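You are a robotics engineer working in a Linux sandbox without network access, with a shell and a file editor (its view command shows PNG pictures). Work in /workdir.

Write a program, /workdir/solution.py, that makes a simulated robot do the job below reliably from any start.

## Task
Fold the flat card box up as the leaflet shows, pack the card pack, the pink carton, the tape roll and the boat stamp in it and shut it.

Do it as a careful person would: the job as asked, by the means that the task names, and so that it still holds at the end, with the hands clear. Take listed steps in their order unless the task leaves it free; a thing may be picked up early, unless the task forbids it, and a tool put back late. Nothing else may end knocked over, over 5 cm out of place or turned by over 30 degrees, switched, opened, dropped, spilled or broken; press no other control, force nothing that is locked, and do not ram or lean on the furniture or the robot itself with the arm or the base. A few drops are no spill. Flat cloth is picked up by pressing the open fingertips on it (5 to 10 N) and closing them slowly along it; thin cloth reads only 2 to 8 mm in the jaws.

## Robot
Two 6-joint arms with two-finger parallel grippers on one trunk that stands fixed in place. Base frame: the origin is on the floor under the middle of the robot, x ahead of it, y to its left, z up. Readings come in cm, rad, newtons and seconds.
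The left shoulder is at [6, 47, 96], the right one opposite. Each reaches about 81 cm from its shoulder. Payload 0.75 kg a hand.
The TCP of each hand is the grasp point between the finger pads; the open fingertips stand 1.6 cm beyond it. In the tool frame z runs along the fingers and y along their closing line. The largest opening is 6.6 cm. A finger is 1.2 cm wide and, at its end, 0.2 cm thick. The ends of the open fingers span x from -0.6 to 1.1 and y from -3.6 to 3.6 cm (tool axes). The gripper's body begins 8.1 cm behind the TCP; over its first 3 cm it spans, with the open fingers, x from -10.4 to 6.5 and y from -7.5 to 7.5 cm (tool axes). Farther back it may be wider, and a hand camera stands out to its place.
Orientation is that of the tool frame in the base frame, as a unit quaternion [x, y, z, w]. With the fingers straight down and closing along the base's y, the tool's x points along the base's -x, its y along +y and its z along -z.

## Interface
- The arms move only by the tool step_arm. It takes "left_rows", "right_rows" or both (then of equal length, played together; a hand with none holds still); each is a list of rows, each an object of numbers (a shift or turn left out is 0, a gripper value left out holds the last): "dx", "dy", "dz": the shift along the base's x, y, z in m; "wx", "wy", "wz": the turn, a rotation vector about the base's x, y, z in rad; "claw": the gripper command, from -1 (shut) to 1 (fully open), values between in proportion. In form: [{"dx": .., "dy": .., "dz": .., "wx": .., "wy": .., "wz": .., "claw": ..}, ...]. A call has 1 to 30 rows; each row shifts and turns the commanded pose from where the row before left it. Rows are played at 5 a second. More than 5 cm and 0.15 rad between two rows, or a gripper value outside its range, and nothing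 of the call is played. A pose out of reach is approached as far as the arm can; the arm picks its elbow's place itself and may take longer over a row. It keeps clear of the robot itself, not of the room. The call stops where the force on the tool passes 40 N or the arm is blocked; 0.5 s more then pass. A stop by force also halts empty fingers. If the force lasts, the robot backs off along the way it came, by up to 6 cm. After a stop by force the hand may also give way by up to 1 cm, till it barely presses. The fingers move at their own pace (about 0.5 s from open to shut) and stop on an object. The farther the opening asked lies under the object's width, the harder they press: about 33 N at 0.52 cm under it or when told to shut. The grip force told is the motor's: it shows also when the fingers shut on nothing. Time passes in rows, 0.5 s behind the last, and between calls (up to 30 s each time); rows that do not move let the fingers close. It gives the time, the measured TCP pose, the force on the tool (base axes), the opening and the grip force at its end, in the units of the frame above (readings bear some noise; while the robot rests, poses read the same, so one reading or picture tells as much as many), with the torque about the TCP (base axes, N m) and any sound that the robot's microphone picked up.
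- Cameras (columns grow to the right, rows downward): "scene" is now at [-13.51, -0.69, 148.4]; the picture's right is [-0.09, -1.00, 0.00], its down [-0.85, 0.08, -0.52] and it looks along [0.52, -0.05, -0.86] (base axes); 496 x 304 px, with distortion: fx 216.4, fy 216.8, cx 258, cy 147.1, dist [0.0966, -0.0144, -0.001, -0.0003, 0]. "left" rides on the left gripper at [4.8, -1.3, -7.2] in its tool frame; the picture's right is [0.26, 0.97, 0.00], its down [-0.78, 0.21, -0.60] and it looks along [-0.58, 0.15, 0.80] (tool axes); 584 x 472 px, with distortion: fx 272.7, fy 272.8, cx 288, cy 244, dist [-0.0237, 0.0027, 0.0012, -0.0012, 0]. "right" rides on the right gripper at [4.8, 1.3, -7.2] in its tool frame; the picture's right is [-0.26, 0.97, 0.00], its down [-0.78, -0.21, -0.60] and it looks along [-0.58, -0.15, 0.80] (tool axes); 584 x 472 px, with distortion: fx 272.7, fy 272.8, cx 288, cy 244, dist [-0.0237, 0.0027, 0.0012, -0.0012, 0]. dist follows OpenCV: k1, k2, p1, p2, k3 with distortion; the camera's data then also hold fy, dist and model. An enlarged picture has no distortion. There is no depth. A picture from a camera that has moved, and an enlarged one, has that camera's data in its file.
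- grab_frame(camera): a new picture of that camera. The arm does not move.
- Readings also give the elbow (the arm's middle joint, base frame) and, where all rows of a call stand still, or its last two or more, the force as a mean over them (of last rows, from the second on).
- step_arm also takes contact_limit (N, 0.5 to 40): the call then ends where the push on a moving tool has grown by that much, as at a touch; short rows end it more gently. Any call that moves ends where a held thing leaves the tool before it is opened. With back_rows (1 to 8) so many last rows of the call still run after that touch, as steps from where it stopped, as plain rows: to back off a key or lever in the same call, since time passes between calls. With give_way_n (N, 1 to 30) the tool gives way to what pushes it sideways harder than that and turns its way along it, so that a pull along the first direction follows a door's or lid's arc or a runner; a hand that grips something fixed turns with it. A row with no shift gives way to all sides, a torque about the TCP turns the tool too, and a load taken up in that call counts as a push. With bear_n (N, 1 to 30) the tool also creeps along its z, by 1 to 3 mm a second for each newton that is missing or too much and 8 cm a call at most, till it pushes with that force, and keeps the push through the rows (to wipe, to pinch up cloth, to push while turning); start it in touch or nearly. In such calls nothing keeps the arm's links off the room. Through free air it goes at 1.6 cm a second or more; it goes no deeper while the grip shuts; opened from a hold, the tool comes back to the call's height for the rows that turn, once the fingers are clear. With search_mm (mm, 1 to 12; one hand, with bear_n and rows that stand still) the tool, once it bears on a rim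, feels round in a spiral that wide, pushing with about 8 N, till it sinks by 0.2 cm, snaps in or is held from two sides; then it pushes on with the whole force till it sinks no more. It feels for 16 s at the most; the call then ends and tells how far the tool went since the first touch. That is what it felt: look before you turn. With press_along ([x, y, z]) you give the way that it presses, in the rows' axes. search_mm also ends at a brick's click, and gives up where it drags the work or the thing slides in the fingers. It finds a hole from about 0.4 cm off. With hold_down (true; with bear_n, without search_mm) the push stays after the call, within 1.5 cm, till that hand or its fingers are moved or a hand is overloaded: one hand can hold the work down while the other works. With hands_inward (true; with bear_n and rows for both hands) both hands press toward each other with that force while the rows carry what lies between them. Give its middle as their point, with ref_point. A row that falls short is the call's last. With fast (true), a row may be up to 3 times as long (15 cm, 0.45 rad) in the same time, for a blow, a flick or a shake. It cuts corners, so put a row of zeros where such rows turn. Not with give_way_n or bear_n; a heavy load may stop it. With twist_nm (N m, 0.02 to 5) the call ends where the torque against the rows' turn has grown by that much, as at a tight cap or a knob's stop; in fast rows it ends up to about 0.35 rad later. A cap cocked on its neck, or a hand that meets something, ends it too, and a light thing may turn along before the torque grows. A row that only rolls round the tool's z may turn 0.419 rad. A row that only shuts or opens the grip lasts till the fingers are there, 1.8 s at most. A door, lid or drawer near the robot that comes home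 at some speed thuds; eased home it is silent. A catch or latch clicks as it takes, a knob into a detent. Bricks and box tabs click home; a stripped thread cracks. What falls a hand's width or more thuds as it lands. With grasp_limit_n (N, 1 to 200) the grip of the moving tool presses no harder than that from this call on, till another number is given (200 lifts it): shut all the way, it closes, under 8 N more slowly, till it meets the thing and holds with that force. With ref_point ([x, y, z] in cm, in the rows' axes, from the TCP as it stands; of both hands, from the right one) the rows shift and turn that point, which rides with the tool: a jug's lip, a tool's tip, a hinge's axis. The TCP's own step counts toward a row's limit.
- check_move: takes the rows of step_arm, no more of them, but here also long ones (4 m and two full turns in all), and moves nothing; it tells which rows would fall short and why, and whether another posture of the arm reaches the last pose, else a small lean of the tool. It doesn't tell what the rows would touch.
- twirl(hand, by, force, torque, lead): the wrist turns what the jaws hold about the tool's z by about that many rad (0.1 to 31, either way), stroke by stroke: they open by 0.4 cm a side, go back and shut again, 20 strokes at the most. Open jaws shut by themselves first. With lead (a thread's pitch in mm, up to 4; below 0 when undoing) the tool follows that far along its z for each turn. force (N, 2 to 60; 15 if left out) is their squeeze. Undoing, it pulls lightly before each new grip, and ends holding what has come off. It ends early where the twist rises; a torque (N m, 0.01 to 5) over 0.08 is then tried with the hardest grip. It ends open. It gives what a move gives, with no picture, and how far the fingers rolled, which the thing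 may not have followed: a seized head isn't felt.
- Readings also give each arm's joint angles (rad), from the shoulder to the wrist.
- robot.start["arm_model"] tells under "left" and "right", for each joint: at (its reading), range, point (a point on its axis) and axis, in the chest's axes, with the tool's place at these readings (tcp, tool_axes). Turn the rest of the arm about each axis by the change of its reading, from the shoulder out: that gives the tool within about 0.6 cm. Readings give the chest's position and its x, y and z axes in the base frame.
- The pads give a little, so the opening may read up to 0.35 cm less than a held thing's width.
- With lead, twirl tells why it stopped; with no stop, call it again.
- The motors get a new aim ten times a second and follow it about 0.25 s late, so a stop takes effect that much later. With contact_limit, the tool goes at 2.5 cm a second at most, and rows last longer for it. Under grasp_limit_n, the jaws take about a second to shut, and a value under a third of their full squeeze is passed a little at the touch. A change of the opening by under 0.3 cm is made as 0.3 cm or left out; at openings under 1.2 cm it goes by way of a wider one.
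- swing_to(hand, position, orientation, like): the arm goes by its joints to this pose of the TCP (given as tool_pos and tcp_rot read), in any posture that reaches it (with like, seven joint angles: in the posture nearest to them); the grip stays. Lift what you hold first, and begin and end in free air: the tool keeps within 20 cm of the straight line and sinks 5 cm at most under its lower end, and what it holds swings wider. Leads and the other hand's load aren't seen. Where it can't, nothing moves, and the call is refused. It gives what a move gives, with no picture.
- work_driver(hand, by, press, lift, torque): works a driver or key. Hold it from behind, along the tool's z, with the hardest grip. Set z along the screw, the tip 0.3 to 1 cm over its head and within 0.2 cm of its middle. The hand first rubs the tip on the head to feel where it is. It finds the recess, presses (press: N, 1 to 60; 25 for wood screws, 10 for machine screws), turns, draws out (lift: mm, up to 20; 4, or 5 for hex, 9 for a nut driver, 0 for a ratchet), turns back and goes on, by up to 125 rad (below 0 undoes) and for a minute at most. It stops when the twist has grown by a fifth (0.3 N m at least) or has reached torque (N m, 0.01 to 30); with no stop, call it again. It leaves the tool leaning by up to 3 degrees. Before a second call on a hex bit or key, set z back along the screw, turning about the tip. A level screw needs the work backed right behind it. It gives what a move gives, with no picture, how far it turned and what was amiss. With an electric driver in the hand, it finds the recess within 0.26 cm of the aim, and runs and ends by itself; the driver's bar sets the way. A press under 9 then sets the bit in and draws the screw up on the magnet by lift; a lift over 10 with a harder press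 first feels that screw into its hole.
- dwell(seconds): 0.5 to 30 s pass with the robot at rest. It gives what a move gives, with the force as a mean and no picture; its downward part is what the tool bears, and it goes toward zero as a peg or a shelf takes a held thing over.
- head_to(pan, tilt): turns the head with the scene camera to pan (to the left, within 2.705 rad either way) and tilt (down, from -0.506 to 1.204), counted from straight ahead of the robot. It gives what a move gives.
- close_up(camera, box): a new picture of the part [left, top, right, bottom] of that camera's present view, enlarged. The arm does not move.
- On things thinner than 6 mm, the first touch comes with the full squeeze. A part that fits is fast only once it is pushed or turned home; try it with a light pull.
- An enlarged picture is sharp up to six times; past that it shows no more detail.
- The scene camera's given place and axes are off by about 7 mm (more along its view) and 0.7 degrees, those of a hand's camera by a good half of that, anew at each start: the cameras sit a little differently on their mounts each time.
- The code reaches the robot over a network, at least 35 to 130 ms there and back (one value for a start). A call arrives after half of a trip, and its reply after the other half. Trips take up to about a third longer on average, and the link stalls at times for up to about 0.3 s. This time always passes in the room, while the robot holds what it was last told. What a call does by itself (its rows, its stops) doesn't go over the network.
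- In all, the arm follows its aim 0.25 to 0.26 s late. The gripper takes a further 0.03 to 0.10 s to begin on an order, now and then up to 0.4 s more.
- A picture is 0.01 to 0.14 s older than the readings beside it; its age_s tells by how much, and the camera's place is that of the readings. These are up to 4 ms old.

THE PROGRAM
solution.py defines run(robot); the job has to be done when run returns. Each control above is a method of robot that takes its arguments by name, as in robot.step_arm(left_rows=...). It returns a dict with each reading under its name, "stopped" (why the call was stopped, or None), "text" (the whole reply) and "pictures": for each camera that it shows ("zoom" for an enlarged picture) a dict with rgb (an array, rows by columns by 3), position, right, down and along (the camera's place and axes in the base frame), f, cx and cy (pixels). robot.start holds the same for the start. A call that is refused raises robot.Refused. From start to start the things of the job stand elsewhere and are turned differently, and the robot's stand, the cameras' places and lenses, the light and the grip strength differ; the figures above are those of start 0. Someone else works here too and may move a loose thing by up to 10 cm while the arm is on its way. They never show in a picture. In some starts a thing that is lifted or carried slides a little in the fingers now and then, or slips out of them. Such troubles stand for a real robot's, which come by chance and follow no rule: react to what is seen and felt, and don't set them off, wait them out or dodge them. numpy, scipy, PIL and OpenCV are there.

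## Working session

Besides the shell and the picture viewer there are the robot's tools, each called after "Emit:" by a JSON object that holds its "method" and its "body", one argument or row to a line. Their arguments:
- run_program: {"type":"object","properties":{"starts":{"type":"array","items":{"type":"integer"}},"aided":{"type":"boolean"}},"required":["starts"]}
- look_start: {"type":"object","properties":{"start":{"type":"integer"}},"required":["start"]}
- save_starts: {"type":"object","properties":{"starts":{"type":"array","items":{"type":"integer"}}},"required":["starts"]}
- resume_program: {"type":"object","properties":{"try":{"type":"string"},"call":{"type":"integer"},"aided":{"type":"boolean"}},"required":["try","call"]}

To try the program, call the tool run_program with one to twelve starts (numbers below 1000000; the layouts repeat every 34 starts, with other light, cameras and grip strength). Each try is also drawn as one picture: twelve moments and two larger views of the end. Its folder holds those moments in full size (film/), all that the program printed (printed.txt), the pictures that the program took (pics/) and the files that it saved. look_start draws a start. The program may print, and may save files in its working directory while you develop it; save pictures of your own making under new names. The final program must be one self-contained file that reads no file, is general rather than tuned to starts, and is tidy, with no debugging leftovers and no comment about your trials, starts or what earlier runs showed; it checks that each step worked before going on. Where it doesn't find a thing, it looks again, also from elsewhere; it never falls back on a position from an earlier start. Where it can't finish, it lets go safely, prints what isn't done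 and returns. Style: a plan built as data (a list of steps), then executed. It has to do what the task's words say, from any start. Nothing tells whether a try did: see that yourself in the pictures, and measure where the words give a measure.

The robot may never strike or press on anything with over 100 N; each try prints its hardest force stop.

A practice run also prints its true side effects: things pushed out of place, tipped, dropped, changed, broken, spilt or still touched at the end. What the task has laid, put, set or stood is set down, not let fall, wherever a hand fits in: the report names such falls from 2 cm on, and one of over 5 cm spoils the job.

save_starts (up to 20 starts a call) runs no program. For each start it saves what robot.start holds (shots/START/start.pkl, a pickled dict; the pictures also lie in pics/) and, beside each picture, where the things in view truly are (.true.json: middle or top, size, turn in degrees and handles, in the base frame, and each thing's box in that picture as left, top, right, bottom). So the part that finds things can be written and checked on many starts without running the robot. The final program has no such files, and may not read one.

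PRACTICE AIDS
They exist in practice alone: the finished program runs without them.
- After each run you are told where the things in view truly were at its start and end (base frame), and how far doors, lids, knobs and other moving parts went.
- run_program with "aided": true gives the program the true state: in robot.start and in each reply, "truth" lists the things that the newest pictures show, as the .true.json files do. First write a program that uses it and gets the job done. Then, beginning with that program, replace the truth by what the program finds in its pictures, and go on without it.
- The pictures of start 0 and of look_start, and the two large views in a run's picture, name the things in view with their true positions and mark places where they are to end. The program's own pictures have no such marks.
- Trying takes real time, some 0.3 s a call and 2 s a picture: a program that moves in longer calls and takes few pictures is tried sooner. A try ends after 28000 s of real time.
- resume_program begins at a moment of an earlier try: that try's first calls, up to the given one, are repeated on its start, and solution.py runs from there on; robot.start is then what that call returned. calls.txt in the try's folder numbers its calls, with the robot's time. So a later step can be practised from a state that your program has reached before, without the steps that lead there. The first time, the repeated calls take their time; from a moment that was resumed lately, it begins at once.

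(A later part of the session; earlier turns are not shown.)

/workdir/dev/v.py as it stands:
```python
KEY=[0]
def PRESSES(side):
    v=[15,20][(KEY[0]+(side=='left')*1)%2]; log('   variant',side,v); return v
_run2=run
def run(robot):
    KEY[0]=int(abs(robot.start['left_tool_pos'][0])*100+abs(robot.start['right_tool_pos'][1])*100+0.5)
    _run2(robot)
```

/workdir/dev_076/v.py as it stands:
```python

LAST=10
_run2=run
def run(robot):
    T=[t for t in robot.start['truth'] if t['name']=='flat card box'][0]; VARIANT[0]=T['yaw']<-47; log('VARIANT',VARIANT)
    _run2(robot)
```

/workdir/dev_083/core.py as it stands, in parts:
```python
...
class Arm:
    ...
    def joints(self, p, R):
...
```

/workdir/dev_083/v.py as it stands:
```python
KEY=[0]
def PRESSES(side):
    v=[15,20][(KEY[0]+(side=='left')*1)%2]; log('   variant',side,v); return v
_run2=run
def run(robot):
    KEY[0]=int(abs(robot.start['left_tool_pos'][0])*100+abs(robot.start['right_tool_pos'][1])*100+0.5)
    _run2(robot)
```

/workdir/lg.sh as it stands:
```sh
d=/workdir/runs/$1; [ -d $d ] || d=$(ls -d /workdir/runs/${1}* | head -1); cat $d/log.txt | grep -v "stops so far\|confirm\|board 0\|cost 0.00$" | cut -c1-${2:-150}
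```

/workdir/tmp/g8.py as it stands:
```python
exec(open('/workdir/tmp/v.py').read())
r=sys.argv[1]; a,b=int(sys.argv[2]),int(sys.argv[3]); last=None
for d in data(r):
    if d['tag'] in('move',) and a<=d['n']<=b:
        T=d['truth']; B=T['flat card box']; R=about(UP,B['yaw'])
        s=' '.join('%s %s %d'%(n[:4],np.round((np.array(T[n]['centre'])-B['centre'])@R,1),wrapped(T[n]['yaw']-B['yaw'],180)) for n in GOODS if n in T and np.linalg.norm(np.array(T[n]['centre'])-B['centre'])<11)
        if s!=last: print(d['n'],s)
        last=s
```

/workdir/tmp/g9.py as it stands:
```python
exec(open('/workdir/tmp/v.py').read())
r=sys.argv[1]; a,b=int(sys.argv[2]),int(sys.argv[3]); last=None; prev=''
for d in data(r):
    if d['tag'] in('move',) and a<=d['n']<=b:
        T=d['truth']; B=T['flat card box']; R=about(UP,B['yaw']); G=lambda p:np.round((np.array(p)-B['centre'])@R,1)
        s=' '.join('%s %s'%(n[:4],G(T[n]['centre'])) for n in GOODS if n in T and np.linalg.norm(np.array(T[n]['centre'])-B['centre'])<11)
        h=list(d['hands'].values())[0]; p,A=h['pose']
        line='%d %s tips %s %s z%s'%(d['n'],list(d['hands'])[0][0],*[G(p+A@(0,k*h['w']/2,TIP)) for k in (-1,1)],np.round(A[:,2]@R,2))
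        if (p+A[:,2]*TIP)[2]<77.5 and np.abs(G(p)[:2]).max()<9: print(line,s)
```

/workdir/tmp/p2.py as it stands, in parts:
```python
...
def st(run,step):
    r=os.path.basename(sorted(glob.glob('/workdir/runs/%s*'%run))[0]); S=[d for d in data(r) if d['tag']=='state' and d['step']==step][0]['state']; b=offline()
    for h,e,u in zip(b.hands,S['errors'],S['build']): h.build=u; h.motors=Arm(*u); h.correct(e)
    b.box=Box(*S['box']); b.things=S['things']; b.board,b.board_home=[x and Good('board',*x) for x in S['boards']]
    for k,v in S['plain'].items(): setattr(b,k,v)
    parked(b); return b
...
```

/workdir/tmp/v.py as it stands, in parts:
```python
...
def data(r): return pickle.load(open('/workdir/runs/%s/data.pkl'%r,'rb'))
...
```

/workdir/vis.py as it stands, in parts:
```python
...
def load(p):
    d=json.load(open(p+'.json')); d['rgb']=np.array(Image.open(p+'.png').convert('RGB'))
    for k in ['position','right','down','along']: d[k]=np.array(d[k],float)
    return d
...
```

```bash
cd /workdir; cat > tmp/w3.py <<'E'
exec(open('/workdir/tmp/p2.py').read())
run,a,z=sys.argv[1],int(sys.argv[2]),int(sys.argv[3]); side=sys.argv[4] if len(sys.argv)>4 else 'right'
b=st(run,1); h=getattr(b,side)
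for d in data(run):
    if d['tag']=='state' and a-60<d['n']<z: i=side=='right'; print('state',d['n'],d['step'],np.degrees(d['state']['sag'][i]),np.degrees(d['state']['band'][i]))
    if d['tag']=='move' and a<=d['n']<=z and side in d['hands']:
        H=d['hands'][side]; q=h.arm.joints(*H['pose']); g=h.arm.joints(*H['aim'][:2])
        print(d['n'],np.round(H['aim'][0],1),np.round(H['pose'][0]-H['aim'][0],1),'q',np.round(np.degrees(q)),'dq',np.round(np.degrees(q-g),1),np.round(H['force']),d['stop'] and d['stop'][:50] or '')
E
python3 tmp/w3.py 083_start23 856 925
```

```text
state 811 18 [ 0.98 -1.76 -1.95  0.92 -1.05 -0.95] [0.09 0.8  0.29 0.06 0.12 0.12]
state 846 19 [ 1.2  -2.51 -2.44  0.68 -1.   -0.33] [0.09 0.8  0.3  0.05 0.12 0.11]
857 [59.7 -9.5 80.7] [-2.6 -2.7  0. ] q [ 33.  32.  61.   4.  35. -12.] dq [-1.4  5.9 10.2  4.5 -0.4 -8.4] [-7. -6.  2.] 
858 [59.7 -9.5 80.7] [-2.   0.5 -2.9] q [36. 26. 55.  0. 31. -3.] dq [ 1.3 -0.8  4.3  0.6 -3.9  0.5] [-9. -6.  4.] 
859 [59.7 -9.5 79.3] [ 0.1 -0.  -0. ] q [34. 25. 51.  0. 34. -4.] dq [-0.2 -0.2 -0.3  0.5 -0.  -0.6] [-11.  -7.   3.] 
860 [59.7 -9.5 77.3] [0.4 0.1 1.1] q [35. 24. 50. -1. 32. -3.] dq [-0.   0.7 -0.5 -0.4  0.4  0.7] [-9. -7. 11.] 
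861 [59.7 -9.5 77.3] [0.5 0.2 1. ] q [35. 24. 51. -1. 31. -3.] dq [-0.   0.6 -0.1 -0.2 -1.   0.8] [-1. -1. 16.] 
862 [59.7 -9.5 77.3] [0.5 0.2 1. ] q [34. 24. 51.  0. 31. -3.] dq [-0.2  0.7 -0.1  0.7 -0.8  0.4] [ 0. -0. 16.] 
863 [59.7 -9.5 77.3] [0.4 0.1 1. ] q [35. 24. 50. -0. 31. -3.] dq [-0.1  0.7 -0.2 -0.2 -0.3  1.1] [ 0. -0. 20.] 
864 [60.1 -9.3 78.3] [-0.8 -0.4  0.1] q [35. 25. 51. -0. 34. -3.] dq [ 0.1  0.9  0.7  0.1  2.8 -0.8] [10.  7.  9.] 
865 [ 51.  -18.3  78.2] [-0.8 -0.  -1.6] q [33. 29. 57. -1. 65. -6.] dq [ 0.7 -1.6  0.4 -0.7 -0.1 -1.7] [6. 5. 4.] 
866 [ 51.  -18.3  78.2] [-0.3 -0.5 -1. ] q [32. 29. 57. -0. 66. -4.] dq [-0.2 -1.   0.1 -0.3  0.4 -0.4] [ 1.  1. -5.] 
867 [ 50.8 -18.7  84.2] [1.  0.6 0.9] q [32. 34. 50. -0. 77. -4.] dq [-0.  -1.3 -4.2  0.1  2.   0. ] [ 2.  1. -4.] 
868 [ 28. -33.  96.] [2.5 0.1 3.6] q [  3.  98. 120.  42.  70. -93.] dq [ -3.2  -4.9 -10.3   0.8  10.4   4.4] [ 6. -0.  1.] 
869 [ 28. -33.  96.] [ 1.6 -0.2  3.6] q [  2. 100. 122.  43.  70. -96.] dq [-4.3 -2.6 -7.9  1.9 10.3  1.3] [ 6.  1. -1.] 
872 [ 28. -33.  96.] [-0.3 -0.1  0.1] q [  6. 103. 130.  41.  61. -98.] dq [-0.4  0.6  0.2 -0.1  0.8 -0.2] [ 4. -1.  0.] 
887 [ 45.1 -18.   94. ] [-1.1  0.8 -3.3] q [39. 48. 64. -3. 79. -3.] dq [ 2.8 -3.3  1.2 -3.2 -1.   0.7] [-8. -6. -1.] 
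889 [ 51.3 -13.4  80.6] [-0.3 -0.5 -0.3] q [36. 32. 56. -1. 61. -2.] dq [ 0.   0.8  2.2 -0.8 -1.2  1.3] [-8. -5.  2.] 
890 [ 51.3 -13.4  79.2] [ 0.   0.  -0.1] q [36. 30. 54. -0. 60. -3.] dq [ 0.  -0.1 -0.1 -0.2 -0.   0.5] [-9. -5.  2.] 
891 [ 51.3 -13.4  77.2] [0.1 0.1 0.1] q [36. 28. 54. -0. 58. -3.] dq [ 0.   0.1  0.  -0.1 -0.2  0.6] [1. 1. 3.] 
892 [ 51.4 -13.3  77.3] [ 0.1  0.1 -0.7] q [36. 27. 54. -0. 57. -3.] dq [-0.  -0.8 -0.1  0.1 -1.  -0.2] [-0. -0.  7.] 
893 [ 47.7 -16.1  76.5] [0.5 0.5 0. ] q [36. 31. 61.  0. 60. -5.] dq [ 0.  -0.5 -1.   0.4 -0.6 -1.3] [10.  8.  6.] 
894 [ 47.7 -16.1  76.5] [-0.1 -0.  -0. ] q [36. 32. 63. -0. 60. -4.] dq [ 0.   0.2  0.5  0.1 -0.3 -0.3] [10.  7.  2.] 
895 [ 47.5 -16.2  83.5] [-0.5 -0.2 -0.5] q [36. 38. 61.  0. 70. -4.] dq [ 0.  -0.4  0.4  0.3  0.7  0.5] [ 1.  1. -4.] 
896 [ 28. -33.  96.] [ 1.8 -0.2  3.5] q [   3.  105.  127.   46.   62. -100.] dq [-3.7  2.8 -2.8  4.3  1.9 -2.7] [6. 0. 1.] 
899 [ 28. -33.  96.] [-0.3 -0.  -0.3] q [  7. 102. 130.  41.  60. -97.] dq [ 0.2 -0.2  0.3 -0.3  0.2  0.2] [ 1. -0.  3.] 
state 902 20 [ 2.73 -5.31 -2.21  0.11  0.15 -1.75] [0.09 0.8  0.3  0.05 0.13 0.11]
905 [49.6 -9.8 81.8] [-4.2 -7.8  5.2] q [33. 43. 62.  7. 78. 32.] dq [ -6.7  18.8  25.5   7.4  -1.4 -53. ] [-8. -6.  1.] 
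906 [49.6 -9.8 81.8] [-2.4  0.1 -3.2] q [42. 16. 29. -1. 88. 84.] dq [ 2.1 -7.3 -7.7 -1.3  9.4 -0.8] [-12. -11.  10.] 
909 [47.2 -9.8 78.5] [0. 0. 0.] q [42. 16. 29. -1. 88. 84.] dq [ 0.  -0.1 -0.2 -0.1  0.   0.3] [-10.  -9.   9.] 
910 [47.2 -9.8 78.5] [0.  0.1 0. ] q [42. 16. 29. -1. 88. 84.] dq [ 0.1 -0.1 -0.2 -0.1  0.1  0.3] [-8. -8. 10.] 
911 [47.3 -9.7 79.5] [0.1 0.3 0. ] q [42. 16. 26. -1. 90. 84.] dq [ 0.2 -0.8 -1.7 -0.   0.6  0.4] [-8. -7. -1.] 
912 [47.5 -9.4 82.5] [0.3 0.5 0. ] q [42. 15. 19. -1. 97. 84.] dq [ 0.2 -2.1 -4.3 -0.   1.9  0.5] [-8. -7. -0.] 
913 [47.2 -9.6 86.5] [ 0.3  0.7 -1.1] q [ 43.  14.  11.  -1. 104.  84.] dq [ 0.3 -6.  -9.7 -0.1  4.3  0.3] [ 7.  6. -4.] 
914 [ 28. -33.  96.] [13.4  7.9  3.2] q [ 18.  64.  77.  28.  86. -29.] dq [ 11.7 -38.8 -52.7 -13.   26.2  68.4] [9. 2. 1.] 
915 [ 28. -33.  96.] [2.8 0.4 3.2] q [  6.  94. 115.  38.  73. -91.] dq [ -0.9  -9.  -14.3  -3.3  13.4   6.4] [ 5.  1. -0.] 
919 [ 28. -33.  96.] [-0.2 -0.2  0.4] q [  6. 104. 130.  41.  61. -98.] dq [-0.6  1.  -0.  -0.2  1.  -0.3] [6. 1. 1.] 
922 [49.9 -9.4 81.8] [-4.6 -7.8  5.2] q [33. 43. 63.  9. 76. 31.] dq [ -6.8  20.7  29.3   8.7  -4.1 -56.5] [-8. -5. -0.] 
923 [49.9 -9.4 81.8] [-3.   0.5 -3.3] q [43. 17. 29. -1. 87. 88.] dq [ 2.8 -5.6 -4.2 -1.1  6.6 -0.1] [ -9. -10.  18.] 
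```

```bash
cd /workdir; cat > tmp/w4.py <<'E'
exec(open('/workdir/tmp/v.py').read())
import glob
for r in sorted(glob.glob('/workdir/runs/%s_*'%sys.argv[1])):
    r=os.path.basename(r); S={d['step']:d['state'] for d in data(r) if d['tag']=='state'}
    for i in (0,1):
        print(r[4:],'LR'[i],'band',np.round(np.degrees(S[0]['band'][i]),1),' | '.join(' '.join('%4.1f'%x for x in np.degrees(S[k]['sag'][i])) for k in (0,9,19,24) if k in S))
E
python3 tmp/w4.py 083
```

```text
start10 L band [0.1 0.5 0.4 0.2 0.2 0.2] -0.6  1.4 -0.5 -0.1 -0.7 -0.4 |  0.9 -1.7 -3.5 -1.8  3.6  3.4 |  1.3  2.3  1.4  2.1 -2.7  4.9
start10 R band [0.1 0.8 0.4 0.2 0.2 0.2]  0.1  1.5 -0.7 -0.1  0.2  0.1 |  1.1  1.6 -1.4 -0.2  4.0 -3.0 |  2.7  5.4  2.4  0.2 -5.9 -0.8
start19 L band [0.1 0.6 0.4 0.2 0.2 0.2]  0.2  0.8 -0.6  0.2  0.1  0.1 | -2.2 -0.6  0.6  1.2 -3.3 -1.0 | -0.5 -0.9  3.0 -2.9  0.4  4.3 | -0.5 -0.9  3.0 -2.9  0.4  4.3
start19 R band [0.1 0.7 0.3 0.2 0.2 0.2]  0.5  1.7 -0.5 -0.2  0.1  0.3 | -0.7  1.9  0.1 -0.1  0.5 -0.6 | -2.8  1.6 -0.7 -0.6  1.7 -0.2 | -1.9 -0.9 -0.5  0.2 -2.0  0.8
start20 L band [0.1 0.7 0.4 0.2 0.2 0.2] -0.1  1.1 -0.4  0.1  0.1 -0.4 | -0.5  3.6 -1.0  2.1 -0.1  1.6 | -2.6  5.1 -1.1  4.8 -1.0 -2.7 | -1.9  5.5 -1.1  3.0 -1.5 -1.8
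start20 R band [0.1 0.9 0.5 0.2 0.3 0.2] -0.1  2.0 -0.4 -0.1  0.3 -0.2 |  1.0  1.0 -2.4  2.2  4.6 -1.5 |  3.0  5.6  2.1  0.0 -5.2  0.1 |  2.2  6.5  3.2  0.4 -4.2  0.3
start21 L band [0.1 0.7 0.4 0.2 0.2 0.2] -0.1  0.9 -0.4 -0.4 -0.1  0.5 | -0.2  1.5  1.2 -0.9 -1.1  0.3 |  0.2  3.6 -0.6  0.1 -3.2 -0.9 |  0.2  3.6 -0.6  0.1 -3.2 -0.9
start21 R band [0.1 0.7 0.3 0.2 0.2 0.2]  0.4  1.7 -0.2 -0.1 -0.2  0.5 | -1.2  0.1  0.4  1.0 -0.2 -2.5 | -0.5 -1.3 -0.6  2.1 -1.5 -3.0 |  0.6 -0.3 -1.0  3.0 -1.8 -4.2
start22 L band [0.1 0.6 0.3 0.2 0.2 0.2]  0.0  0.4 -0.6  0.0 -0.3 -0.2 |  0.7  1.7  3.5 -1.7 -3.6  4.4 |  3.4  5.3  3.1 -0.2 -3.2  3.5 |  3.4  5.3  3.1 -0.2 -3.2  3.5
start22 R band [0.1 0.9 0.5 0.2 0.3 0.2]  0.1  0.7 -0.8 -0.1 -0.3 -0.2 |  3.0  3.7  0.3 -2.8 -2.4  1.9 | -0.4  4.4  1.4 -4.5  0.4  4.9 | -0.5  0.9  2.1  4.2 -1.4 -3.4
start23 L band [0.1 0.6 0.4 0.2 0.2 0.2]  0.6  0.5 -0.4 -0.4  0.1  0.7 | -1.1 -3.4 -0.2 -0.9 -1.9  1.0 | -3.8  2.5  2.2  4.5 -5.4 -2.0
start23 R band [0.2 0.7 0.3 0.2 0.2 0.2]  0.5  1.7 -0.6 -0.2 -0.2  0.6 |  2.0 -0.7 -1.5 -0.6 -0.9  1.1 |  1.2 -2.5 -2.4  0.7 -1.0 -0.3
start24 L band [0.1 0.6 0.4 0.2 0.2 0.2] -0.3  0.5 -0.2 -0.3 -0.6 -0.0 | -0.1 -0.1 -0.3 -1.9 -1.2  1.8 |  1.1  0.4 -3.2 -3.0  3.5 -0.9 |  1.1  0.4 -3.2 -3.0  3.5 -0.9
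start24 R band [0.1 0.7 0.3 0.3 0.3 0.2]  0.0  1.2 -0.1  0.3 -0.1 -0.2 | -0.3 -0.2  0.1  0.8  0.3 -0.8 | -0.1  1.1 -3.4 -2.4  4.6  5.2 | -0.8  5.4  5.5  5.6 -4.4 -4.0
start25 L band [0.1 0.7 0.4 0.2 0.2 0.2]  0.4  0.3 -1.2  0.0  0.7  0.1 |  0.8 -0.3 -0.1 -1.1 -0.8  1.7 | -0.0  2.3 -0.5  2.4  3.9 -1.2 | -0.2  2.0 -0.7  2.4  4.0 -0.4
start25 R band [0.1 0.8 0.5 0.2 0.3 0.2]  0.5  1.2 -0.6 -0.0 -0.7  0.5 |  1.1  1.9  2.0  1.9 -3.3  0.4 | -3.1 -3.8 -6.0 -3.1  5.1  3.0 | -4.0  2.6  3.1  5.3 -2.6 -4.5
start26 L band [0.1 0.6 0.4 0.2 0.2 0.2]  0.3  0.4 -0.8  0.1  0.2  0.0 |  2.2 -0.4 -0.0 -1.2  0.5  2.6 |  3.0  0.6 -3.0 -1.0  4.6 -4.3 |  3.0  0.6 -3.0 -1.0  4.6 -4.3
start26 R band [0.1 0.8 0.4 0.1 0.3 0.2]  0.2  1.7 -0.7 -0.6  0.2  0.7 |  0.8  0.1 -0.9 -0.9 -0.7  0.5 | -1.1 -1.8 -0.9  0.5 -0.2 -3.0 | -0.5  0.6  1.5  3.1 -1.0 -5.0
start27 L band [0.1 0.6 0.4 0.2 0.2 0.2]  0.0  0.5 -0.6  0.3 -0.0 -0.1 |  0.1 -1.1  1.9 -0.8 -3.0  3.8 |  3.1  0.9 -2.1  1.0  2.2  2.1 |  3.1  0.9 -2.1  1.0  2.2  2.1
start27 R band [0.1 0.7 0.4 0.2 0.2 0.2]  0.4  1.3 -0.8 -0.3 -0.0  0.5 |  1.2  1.7  0.5 -0.4 -2.2  1.1 | -3.9  0.0  0.8  4.3 -1.2 -3.9 | -3.1 -1.3 -1.3  5.3 -3.3 -5.8
start28 L band [0.1 0.6 0.4 0.2 0.3 0.2]  0.6  0.6 -0.8 -0.1  0.4  0.6 |  1.8  1.6 -1.0 -2.4  2.3  3.6 |  4.0  2.4 -1.7  2.0  1.7 -1.6 |  4.0  2.4 -1.7  2.0  1.7 -1.6
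start28 R band [0.1 0.8 0.4 0.1 0.3 0.2]  0.2  1.8 -0.8 -0.4  0.4  0.2 |  0.5 -0.6 -2.0  0.5  1.4 -0.3 |  0.3  1.7 -0.5 -0.3  1.6  0.7 | -0.4  1.3  0.0 -0.3  1.3 -1.0
start30 L band [0.1 0.7 0.4 0.2 0.2 0.2]  0.2  1.3 -0.3 -0.5 -0.3  0.8 | -1.0  0.3  1.1 -0.6  0.5  1.3 | -2.7  0.1 -0.0  1.1 -1.9 -4.2
start30 R band [0.1 0.9 0.5 0.2 0.3 0.2]  0.1  1.6 -0.6  0.0  0.3 -0.1 | -0.6  2.1 -0.2  1.3  0.4 -3.3 | -0.9  5.3  1.1 -4.3 -0.7  5.3
```

```bash
cd /workdir; ./lg.sh 083_start19 150 | sed -n '/STEP pack the card/,$p' | head -60; python3 tmp/g8.py 083_start19 850 1200 | cut -c1-200 | head -40
```

```text
STEP pack the card pack 919
   good 921 card pack 0.97 [50.6 -9.3 74.9] 309 err [-0.1 -0.2  0. ] 1
   options [(0.42, 'right', (90, 0, 1, 0))] 1.0278190683182302
   good 925 card pack 0.95 [50.6 -9.3 74.9] 309 err [-0.1 -0.2  0. ] 1
   good 925 card pack 0.95 [50.5 -9.4 74.9] 309 err [-0.2 -0.3  0. ] 1
   good 942 card pack 0.97 [30.8  1.  74.3] 349 err [-0.1 -0.2 -0. ] 1
   good 942 card pack 0.84 [30.7  1.  74.3] 349 err [-0.2 -0.2 -0. ] 1
  look 947 0.66 [34.   0.9] -11 err [-0.1 -0.1] -0 
STEP pack the pink carton 947
   good 949 pink carton 0.92 [ 52.6 -16.5  74.9] 297 err [-0.2 -0.2  0. ] -1
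   options [(0.2, 'right', (0, 20, -1, 0))] -1.6664008358647635
   good 952 pink carton 0.89 [ 52.6 -16.4  74.9] 297 err [-0.2 -0.1  0. ] -1
   good 952 pink carton 0.90 [ 52.6 -16.5  74.9] 297 err [-0.2 -0.2  0. ] -1
   good 970 pink carton 0.88 [37.7  3.7 74.3] 349 err [-0.1 -0.2 -0. ] -0
   good 970 pink carton 0.21 [36.6  4.  74.3] 346 err [-1.2  0.1 -0. ] -3
  look 974 0.67 [34.   0.9] -11 err [-0.1 -0.1] -0 
STEP pack the tape roll 974
   good 976 tape roll 0.84 [ 42.4 -14.2  74.9] 0 err [-0.2 -0.2  0. ] -34
   options [(1.19, 'left', (30, -38, 1, 0)), (0.02, 'right', (0, 0, -1, 0))] -8.319478293603026
   good 979 tape roll 0.81 [ 42.5 -14.2  74.9] 0 err [-0.1 -0.2  0. ] -34
   good 979 tape roll 0.36 [ 42.2 -14.1  74.9] 0 err [-0.4 -0.1  0. ] -34
   good 997 tape roll 0.85 [37.3 -2.  74.3] -11 err [-0.1 -0.1 -0. ] -34
   good 997 tape roll 0.64 [37.1 -2.1 74.3] -11 err [-0.3 -0.2 -0. ] -34
  look 1002 0.67 [34.   0.8] -11 err [-0.1 -0.2] -0 
STEP pack the boat stamp 1002
   good 1004 boat stamp 0.96 [ 47.2 -21.3  74.9] 315 err [-0.1 -0.2  0. ] 1
   options [(0.13, 'right', (0, 10, -1, 0))] -8.793197373847676
   good 1007 boat stamp 0.95 [ 47.2 -21.2  74.9] 315 err [-0.1 -0.1  0. ] 1
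   good 1007 boat stamp 0.41 [ 45.8 -21.9  74.9] 303 err [-1.5 -0.8  0. ] -11
   good 1024 boat stamp 0.93 [32.3  5.7 74.3] 349 err [-0.  -0.1  0. ] 1
   good 1024 boat stamp 0.33 [31.1  4.6 74.3] 343 err [-1.2 -1.2  0. ] -5
  look 1029 0.66 [34.   0.8] -11 err [-0.1 -0.2] -0 
STEP shut the lid 1029
   cost 0.31 [0.   0.22 0.3 ] ((), (0, 26, 15, 1))
  look 1054 0.65 [33.9  1.2] -11 err [-0.1 -0.2] -0 bw:91 lid:67 flap:58
  look 1064 0.67 [33.9  1.3] -11 err [-0.1 -0.1] -0 bw:92 lid:64 flap:56(60)
   play 0.2607296704691469
   STOP 1093 stopped in row 1 (right hand): the force on the tool passed its limit at 41 N (the reading
  TROUBLE the right hand was stopped
  look 1109 0.76 [33.8  1.3] -14 err [-0.1 -0.3] -0 bw:86 lid:86 flap:90
STEP press the lid home 1109
  look 1124 0.76 [33.8  1.3] -14 err [-0.1 -0.3] -0 bw:85 lid:86
STEP press the lid home 1124
  look 1141 0.76 [33.7  1. ] -15 err [-0.1 -0.3] 0 bw:85 lid:86
STEP press the lid home 1141
  look 1156 0.76 [33.7  1. ] -15 err [-0.1 -0.3] 0 bw:85 lid:86
STEP press the lid home 1156
  look 1170 0.76 [33.7  1. ] -15 err [-0.1 -0.3] 0 bw:85 lid:87
STEP press the lid home 1170
  look 1186 0.77 [33.7  1. ] -15 err [-0.1 -0.3] 0 bw:86 lid:87
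STEP press the lid home 1186
  look 1200 0.76 [33.7  1. ] -15 err [-0.1 -0.3] 0 bw:86 lid:87
end 2277 cpu 159 {'step_arm': (889, 1822), 'head_to': (1, 1), 'grab_frame': (211, 190), 'close_up': (99, 56)}
850 
929 card [-3.2 -0.6  6.5] -1
933 card [-3.1 -0.6  3.8] -1
934 card [-3.1 -0.6  3.4] -1
935 card [-3.1 -0.6  2.8] -1
936 card [-3.3 -0.5  2.1] -1
937 card [-3.2 -0.4  1.7] -1
938 card [-3.2 -0.4  1.2] -1
939 card [-3.2 -0.4  1. ] -1
957 card [-3.2 -0.4  1. ] -1 pink [4.  3.7 6.4] -1
961 card [-3.2 -0.4  1. ] -1 pink [3.2 3.4 3.4] 0
962 card [-3.2 -0.4  1. ] -1 pink [3.4 3.6 3.3] 0
963 card [-3.2 -0.4  1. ] -1 pink [3.3 3.6 2.6] 0
964 card [-3.2 -0.4  1. ] -1 pink [3.3 3.6 1.9] 0
965 card [-3.2 -0.4  1. ] -1 pink [3.1 3.6 1.3] 0
966 card [-3.2 -0.4  1. ] -1 pink [3.1 3.6 1. ] 0
967 card [-4.3 -0.7  1. ] 4 pink [3.1 3.6 1. ] 0
984 card [-4.3 -0.7  1. ] 4 pink [3.1 3.6 1. ] 0 tape [ 4.  -1.8  6.5] -56
988 card [-4.3 -0.7  1. ] 4 pink [3.1 3.6 1. ] 0 tape [ 3.8 -2.1  3.5] -56
989 card [-4.3 -0.7  1. ] 4 pink [3.1 3.6 1. ] 0 tape [ 3.8 -2.2  3.2] -56
990 card [-4.3 -0.7  1. ] 4 pink [3.1 3.6 1. ] 0 tape [ 3.7 -2.3  2.4] -56
991 card [-4.3 -0.7  1. ] 4 pink [3.1 3.6 1. ] 0 tape [ 3.8 -2.1  1.9] -56
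992 card [-4.3 -0.7  1. ] 4 pink [3.1 3.6 1. ] 0 tape [ 3.7 -2.2  1.3] -56
993 card [-4.3 -0.7  1. ] 4 pink [3.1 3.6 1. ] 0 tape [ 3.8 -2.2  1. ] -56
1011 card [-4.3 -0.7  1. ] 4 pink [3.1 3.6 1. ] 0 tape [ 3.8 -2.2  1. ] -56 boat [-2.1  4.8  6.1] -1
1015 card [-4.3 -0.7  1. ] 4 pink [3.1 3.6 1. ] 0 tape [ 3.8 -2.2  1. ] -56 boat [-2.6  4.3  3.7] -1
1016 card [-4.3 -0.7  1. ] 4 pink [3.1 3.6 1. ] 0 tape [ 3.8 -2.2  1. ] -56 boat [-2.7  4.2  3.2] -1
1017 card [-4.3 -0.7  1. ] 4 pink [3.1 3.6 1. ] 0 tape [ 3.8 -2.2  1. ] -56 boat [-2.8  4.3  2.7] 0
1018 card [-4.3 -0.7  1. ] 4 pink [3.1 3.6 1. ] 0 tape [ 3.8 -2.2  1. ] -56 boat [-2.7  4.4  1.9] -1
1019 card [-4.3 -0.7  1. ] 4 pink [3.1 3.6 1. ] 0 tape [ 3.8 -2.2  1. ] -56 boat [-2.7  4.4  1.6] -1
1020 card [-4.3 -0.7  1. ] 4 pink [3.1 3.6 1. ] 0 tape [ 3.8 -2.2  1. ] -56 boat [-2.7  4.4  1.2] -1
1021 card [-4.3 -0.7  1. ] 4 pink [3.1 3.6 1. ] 0 tape [ 3.8 -2.2  1. ] -56 boat [-2.7  4.4  1. ] -1
1037 card [-4.3 -0.7  1. ] 4 pink [3.1 3.5 1. ] 0 tape [ 3.7 -2.2  1. ] -56 boat [-2.7  4.5  1. ] -1
1038 card [-4.3 -0.8  1. ] 4 pink [3.1 3.5 1. ] 0 tape [ 3.7 -2.2  1. ] -56 boat [-2.7  4.4  1. ] -1
1040 card [-4.3 -0.7  1. ] 4 pink [3.1 3.5 1. ] 0 tape [ 3.7 -2.2  1. ] -56 boat [-2.7  4.4  1. ] -1
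1041 card [-4.3 -0.7  1. ] 4 pink [3.1 3.5 1. ] 0 tape [ 3.7 -2.2  1. ] -56 boat [-2.7  4.5  1. ] -1
1042 card [-4.3 -0.7  1. ] 4 pink [3.1 3.6 1. ] 0 tape [ 3.7 -2.2  1. ] -56 boat [-2.7  4.5  1. ] -1
1043 card [-4.3 -0.8  1. ] 4 pink [3.1 3.5 1. ] 0 tape [ 3.7 -2.3  1. ] -56 boat [-2.7  4.4  1. ] -1
1047 card [-4.3 -0.9  1. ] 4 pink [3.1 3.5 1. ] 0 tape [ 3.7 -2.4  1. ] -56 boat [-2.6  4.4  1. ] -1
1048 card [-4.3 -0.9  1. ] 4 pink [3.1 3.5 1. ] 0 tape [ 3.7 -2.4  1. ] -56 boat [-2.7  4.5  1. ] -1
```

```bash
cd /workdir; python3 tmp/g9.py 083_start19 964 969 | cut -c1-220; python3 - <<'E'
import pickle,numpy as np,glob
from scipy.spatial.transform import Rotation as Ro
np.set_printoptions(precision=1,suppress=True,linewidth=200)
for r in sorted(glob.glob('/workdir/runs/083_*')):
    D=pickle.load(open(r+'/data.pkl','rb')); S=[d for d in D if d['tag']=='state' and d['step']==24]
    if not S: continue
    T=[d for d in D if d['tag']=='look' and d['n']<=S[0]['n']][-1]['truth']; B=T['flat card box']; R=Ro.from_euler('z',B['yaw'],degrees=True).as_matrix()
    print(r[-7:],*['%s %s %d'%(n[:4],((np.array(T[n]['centre'])-B['centre'])@R)[:2],(T[n]['yaw']-B['yaw']+45)%90-45) for n in ('card pack','pink carton','tape roll','boat stamp')])
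E
sed -n 1,102p dev/box.py | head -60
```

```text
964 r tips [5.3 3.5 1.6] [1.4 3.5 1.6] z[ 0.    0.35 -0.94] card [-3.2 -0.4  1. ] pink [3.3 3.6 1.9]
965 r tips [5.1 3.4 1. ] [1.2 3.4 1. ] z[-0.    0.34 -0.94] card [-3.2 -0.4  1. ] pink [3.1 3.6 1.3]
966 r tips [5.1 3.4 0.7] [1.2 3.4 0.7] z[-0.    0.34 -0.94] card [-3.2 -0.4  1. ] pink [3.1 3.6 1. ]
967 r tips [5.5 3.5 0.6] [0.8 3.5 0.6] z[-0.    0.34 -0.94] card [-4.3 -0.7  1. ] pink [3.1 3.6 1. ]
start19 card [-4.3 -0.7] 4 pink [3.1 3.6] 0 tape [ 3.8 -2.2] 34 boat [-2.7  4.4] -1
start20 card [-2.8 -1. ] 0 pink [3.7 3.5] 0 tape [ 4.3 -2. ] -44 boat [-2.9  4. ] -1
start21 card [-3.3 -0.8] 1 pink [3.3 3.5] 0 tape [ 3.7 -2.1] 27 boat [-2.9  4.1] 1
start22 card [-3.3 -0.6] -1 pink [3.8 4. ] -1 tape [ 3.8 -2.2] 38 boat [-2.5  4.7] -1
start24 card [-3.4 -0.5] 0 pink [3.3 3.4] -1 tape [ 3.6 -2.1] 42 boat [-2.8  3.7] -2
start25 card [-3.3 -0.7] 0 pink [3.5 3.3] 0 tape [ 3.7 -2.4] -45 boat [-2.5  4.2] 0
start26 card [-3.4 -0.9] 1 pink [3.3 3.2] 0 tape [ 3.8 -2.1] 31 boat [-2.4  3.8] -1
start27 card [-3.3 -0.9] -1 pink [3.5 2.9] 0 tape [ 3.9 -2.1] 43 boat [-2.6  3.7] -1
start28 card [-3.  -0.2] 0 pink [3.5 3.9] 1 tape [ 3.9 -1.8] 32 boat [-2.5  4.2] -1


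# ---------------------------------------------------------------- the card box

CARD = 0.28                 # thickness of the card
HALF_U, HALF_V, WALL = 8.65, 6.66, 4.32


def oblong(u0, u1, v0, v1):
    return [(u0, v0), (u1, v0), (u1, v1), (u0, v1)]


def blank():
    """Panels of the flat blank: parent, a point of the crease, outward direction and outline.

    u runs along the front wall to the right, v from the front wall to the lid.
    """
    tab = [(-8.0, -15.85), (-6.35, -15.85), (-6.35, -16.15), (-2.9, -16.15), (-2.9, -15.85)]
    panels = {
        "floor": (None, (0, 0), (0, 0), oblong(-HALF_U, HALF_U, -HALF_V, HALF_V)),
        "front wall": ("floor", (0, -HALF_V), (0, -1), oblong(-8.75, 8.75, -10.96, -HALF_V)),
        "wall top": ("front wall", (0, -10.96), (0, -1), oblong(-8.3, 8.3, -11.64, -10.96)),
        "inner wall": ("wall top", (0, -11.64), (0, -1),
                       [(-8.3, -11.64)] + tab + [(-u, v) for u, v in tab[::-1]] + [(8.3, -11.64)]),
        "back wall": ("floor", (0, HALF_V), (0, 1), oblong(-HALF_U, HALF_U, HALF_V, 10.98)),
        "lid": ("back wall", (0, 10.98), (0, 1), oblong(-8.21, 8.21, 10.98, 23.25)),
        "lid flap": ("lid", (0, 23.25), (0, 1), [(-7.75, 23.25), (7.75, 23.25), (6.55, 26.7), (-6.55, 26.7)]),
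    }
    right = {
        "side": ("floor", (HALF_U, 0), (1, 0), oblong(HALF_U, 12.98, -6.31, 6.31)),
        "front ear": ("side", (10.85, -6.31), (0, -1),
                      [(8.93, -6.31), (8.93, -12), (11.8, -12), (12.78, -10), (12.78, -6.31)]),
        "back ear": ("side", (10.85, 6.31), (0, 1),
                     [(8.93, 6.31), (12.78, 6.31), (12.78, 9.4), (11.8, 11.35), (8.93, 11.35)]),
        "lid wing": ("lid", (8.21, 17.1), (1, 0), [(8.21, 11.6), (8.9, 11.8), (9.6, 12.3), (10.3, 13.05), (11.0, 14.2),
                                                   (11.7, 15.5), (11.7, 21.3), (8.21, 22.6)]),
    }
    for hand, sign in (("right", 1), ("left", -1)):
        for name, (parent, crease, out, outline) in right.items():
            panels[f"{hand} {name}"] = (f"{hand} side" if parent == "side" else parent, (sign * crease[0], crease[1]),
                                        (sign * out[0], out[1]), [(sign * u, v) for u, v in outline][::sign])
    return {name: (parent, np.r_[crease, 0.0], np.r_[out, 0.0], np.c_[outline, np.zeros(len(outline))])
            for name, (parent, crease, out, outline) in panels.items()}


PANELS = blank()
CREASES = [name for name in PANELS if name != "floor"]
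# the angles that the locked front wall keeps
ROLLED = {"front wall": 89, "wall top": 86, "inner wall": 94, "right side": 89, "left side": 89, "right front ear": 89.5, "left front ear": 89.5}


def spread(outline, step):
    """Points over a panel and along its rim."""
    low, high = outline.min(0), outline.max(0)
    grid = [(u, v) for u in np.arange(low[0] + step / 2, high[0], step) for v in np.arange(low[1] + step / 2, high[1], step)]
    inner = [(u, v, 0) for u, v in grid if cv2.pointPolygonTest(outline[:, :2].astype(np.float32), (u, v), False) > 0]
    rim = [a + (b - a) * t for a, b in zip(outline, np.roll(outline, -1, 0))
           for t in np.arange(0, 1, step / max(step, np.linalg.norm(b - a)))]
    return np.array(inner + rim)
```

```bash
cd /workdir; grep -v "stops so far\|board 0" runs/083_start20/log.txt | sed -n '/STEP pack the boat/,/STEP shut/p' | cut -c1-140; grep -v "stops so far\|board 0" runs/083_start25/log.txt | sed -n '/STEP pack the boat/,/STEP shut/p' | cut -c1-140; cat tmp/s3.py; python3 tmp/s3.py 083; grep variant runs/083_*/log.txt | sed 's/runs.083_start//; s/.log.txt: *variant//' | tr '\n' ';'
```

```text
STEP pack the boat stamp 1056
   cost 0.00
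   good 1059 boat stamp 0.96 [ 48.9 -23.6  74.9] 327 err [ 0.  -0.1  0. ] 0
   options [(0.13, 'right', (0, 10, -1, 0))] -8.660007344825786
   good 1062 boat stamp 0.93 [ 49.  -23.5  74.9] 327 err [ 0.1 -0.   0. ] 0
   good 1062 boat stamp 0.92 [ 48.9 -23.6  74.9] 327 err [-0.  -0.1  0. ] 0
   confirm 0.17
  TROUBLE the box has moved
  look 1089 0.68 [32.6  3. ] -12 err [0.2 0.1] -0 
STEP pack the boat stamp 1089
  bring [34.93  1.98] -17 cost 0.00
   carry right 0.20 2 2
   confirm 0.63
  look 1105 0.68 [34.5  2.5] -17 err [0.2 0.1] -1 
   cost 0.00
   good 1109 boat stamp 0.96 [ 48.7 -23.7  74.9] 327 err [-0. -0.  0.] 1
   options [(0.2, 'right', (0, 20, -1, 0))] -8.928160237745509
   good 1112 boat stamp 0.93 [ 48.9 -23.6  74.9] 327 err [0.2 0.1 0. ] 1
   good 1112 boat stamp 0.91 [ 48.6 -23.7  74.9] 327 err [-0.1 -0.   0. ] 1
   confirm 0.62
   good 1133 boat stamp 0.93 [32.8  7.  74.3] 343 err [0.2 0.  0. ] 0
   good 1133 boat stamp 0.25 [31.7  6.1 74.3] 346 err [-0.9 -0.9  0. ] 3
  look 1138 0.67 [34.5  2.5] -17 err [0.2 0.1] -1 
STEP shut the lid 1138
STEP pack the boat stamp 1032
   cost 0.00
   good 1034 boat stamp 0.96 [ 48.4 -21.5  74.9] 327 err [-0.8 -0.1  0. ] 0
   options [(0.18, 'right', (0, 10, -1, 0))] -8.034131511326159
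   good 1037 boat stamp 0.93 [ 48.5 -21.5  74.9] 327 err [-0.7 -0.1  0. ] 0
   good 1037 boat stamp 0.59 [ 48.1 -21.3  74.9] 327 err [-1.1  0.1  0. ] 0
   confirm 0.61
   good 1058 boat stamp 0.37 [32.4  6.6 74.3] 346 err [-0.7 -0.   0. ] 1
   good 1058 boat stamp 0.34 [31.3  5.6 74.3] 349 err [-1.8 -1.   0. ] 4
  TROUBLE the boat stamp isn't where it should be
  look 1068 0.66 [34.  2.] -14 err [-0.9 -0.2] -0 
STEP pack the boat stamp 1068
   cost 0.00
   good 1070 boat stamp 0.68 [40.  -3.5 74. ] 72 err [  6.9 -10.1  -0.2] -3
   good 1071 boat stamp 0.95 [32.5  6.5 74. ] 345 err [-0.6 -0.1 -0.2] 0
   options [(0.0, 'left', (0, 0, 1, 0)), (0.18, 'right', (0, 10, -1, 0))] -9.080714450732863
   good 1075 boat stamp 0.93 [32.3  6.5 74. ] 345 err [-0.8 -0.1 -0.2] 0
   good 1075 boat stamp 0.92 [32.5  6.5 74. ] 345 err [-0.6 -0.1 -0.2] 0
   confirm 0.65
   good 1092 boat stamp 0.93 [32.5  6.8 74.3] 346 err [-0.8 -0.1  0. ] -0
   good 1092 boat stamp 0.47 [31.9  5.6 74.3] 343 err [-1.4 -1.3  0. ] -3
  look 1097 0.66 [33.9  2. ] -14 err [-0.8 -0.2] -0 
STEP shut the lid 1097
exec(open('/workdir/tmp/v.py').read())
import glob
for r in sys.argv[1:]:
 for r in sorted(glob.glob('/workdir/runs/%s*'%r)):
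  r=r.split('/')[-1]; D=[d for d in data(r) if d['tag']=='move']; line=[]
  for side in ('right','left'):
    out=[]; n=side+' side'; last=None
    for i,d in enumerate(D):
        T=d['truth']
        if n in T and T[n]['now']>140 and side in d['hands']:
            h=d['hands'][side]; p,R=h['pose']; z=min((p+R@(0,s*h['w']/2,TIP))[2] for s in (-1,1))-TABLE
            out.append('%.0f F%.0f z%.2f%s'%(T[n]['now'],np.linalg.norm(h['force']),z,'!' if d['stop'] else '')); last=i
    if last: line.append(', '.join(out)+' -> %.1f'%D[last+3]['truth'][n]['now'])
  print(r,' || '.join(line))
083_start10 161 F32 z1.55 -> 86.1 || 160 F9 z1.58! -> 87.7
083_start19 162 F36 z1.42 -> 89.3 || 162 F35 z1.23 -> 85.2
083_start20 162 F35 z1.42 -> 89.1 || 161 F36 z1.36 -> 85.9
083_start21 162 F34 z1.44 -> 86.4 || 160 F8 z1.31! -> 87.3
083_start22 162 F33 z1.39 -> 86.8 || 159 F6 z1.47! -> 87.9
083_start23 162 F35 z1.34 -> 86.0 || 159 F8 z1.41! -> 87.7
083_start24 162 F37 z1.45 -> 89.3 || 162 F38 z1.30 -> 85.0
083_start25 162 F33 z1.46 -> 86.2 || 160 F37 z1.36 -> 88.3
083_start26 162 F33 z1.45 -> 85.9 || 160 F8 z1.43! -> 88.1
083_start27 162 F35 z1.61 -> 89.5 || 162 F36 z1.47 -> 86.4
083_start28 162 F36 z1.68 -> 90.7 || 161 F33 z1.27 -> 84.9
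083_start30 161 F31 z1.57 -> 86.3 || 160 F8 z1.63! -> 86.9
10 right 15;10 left 20;19 right 20;19 left 15;20 right 20;20 left 15;21 right 15;21 left 20;22 right 15;22 left 20;23 right 15;23 left 20;24 right 20;24 left 15;25 right 15;25 left 20;26 right 15;26 left 20;27 right 20;27 left 15;28 right 20;28 left 15;30 right 15;30 left 20;
```

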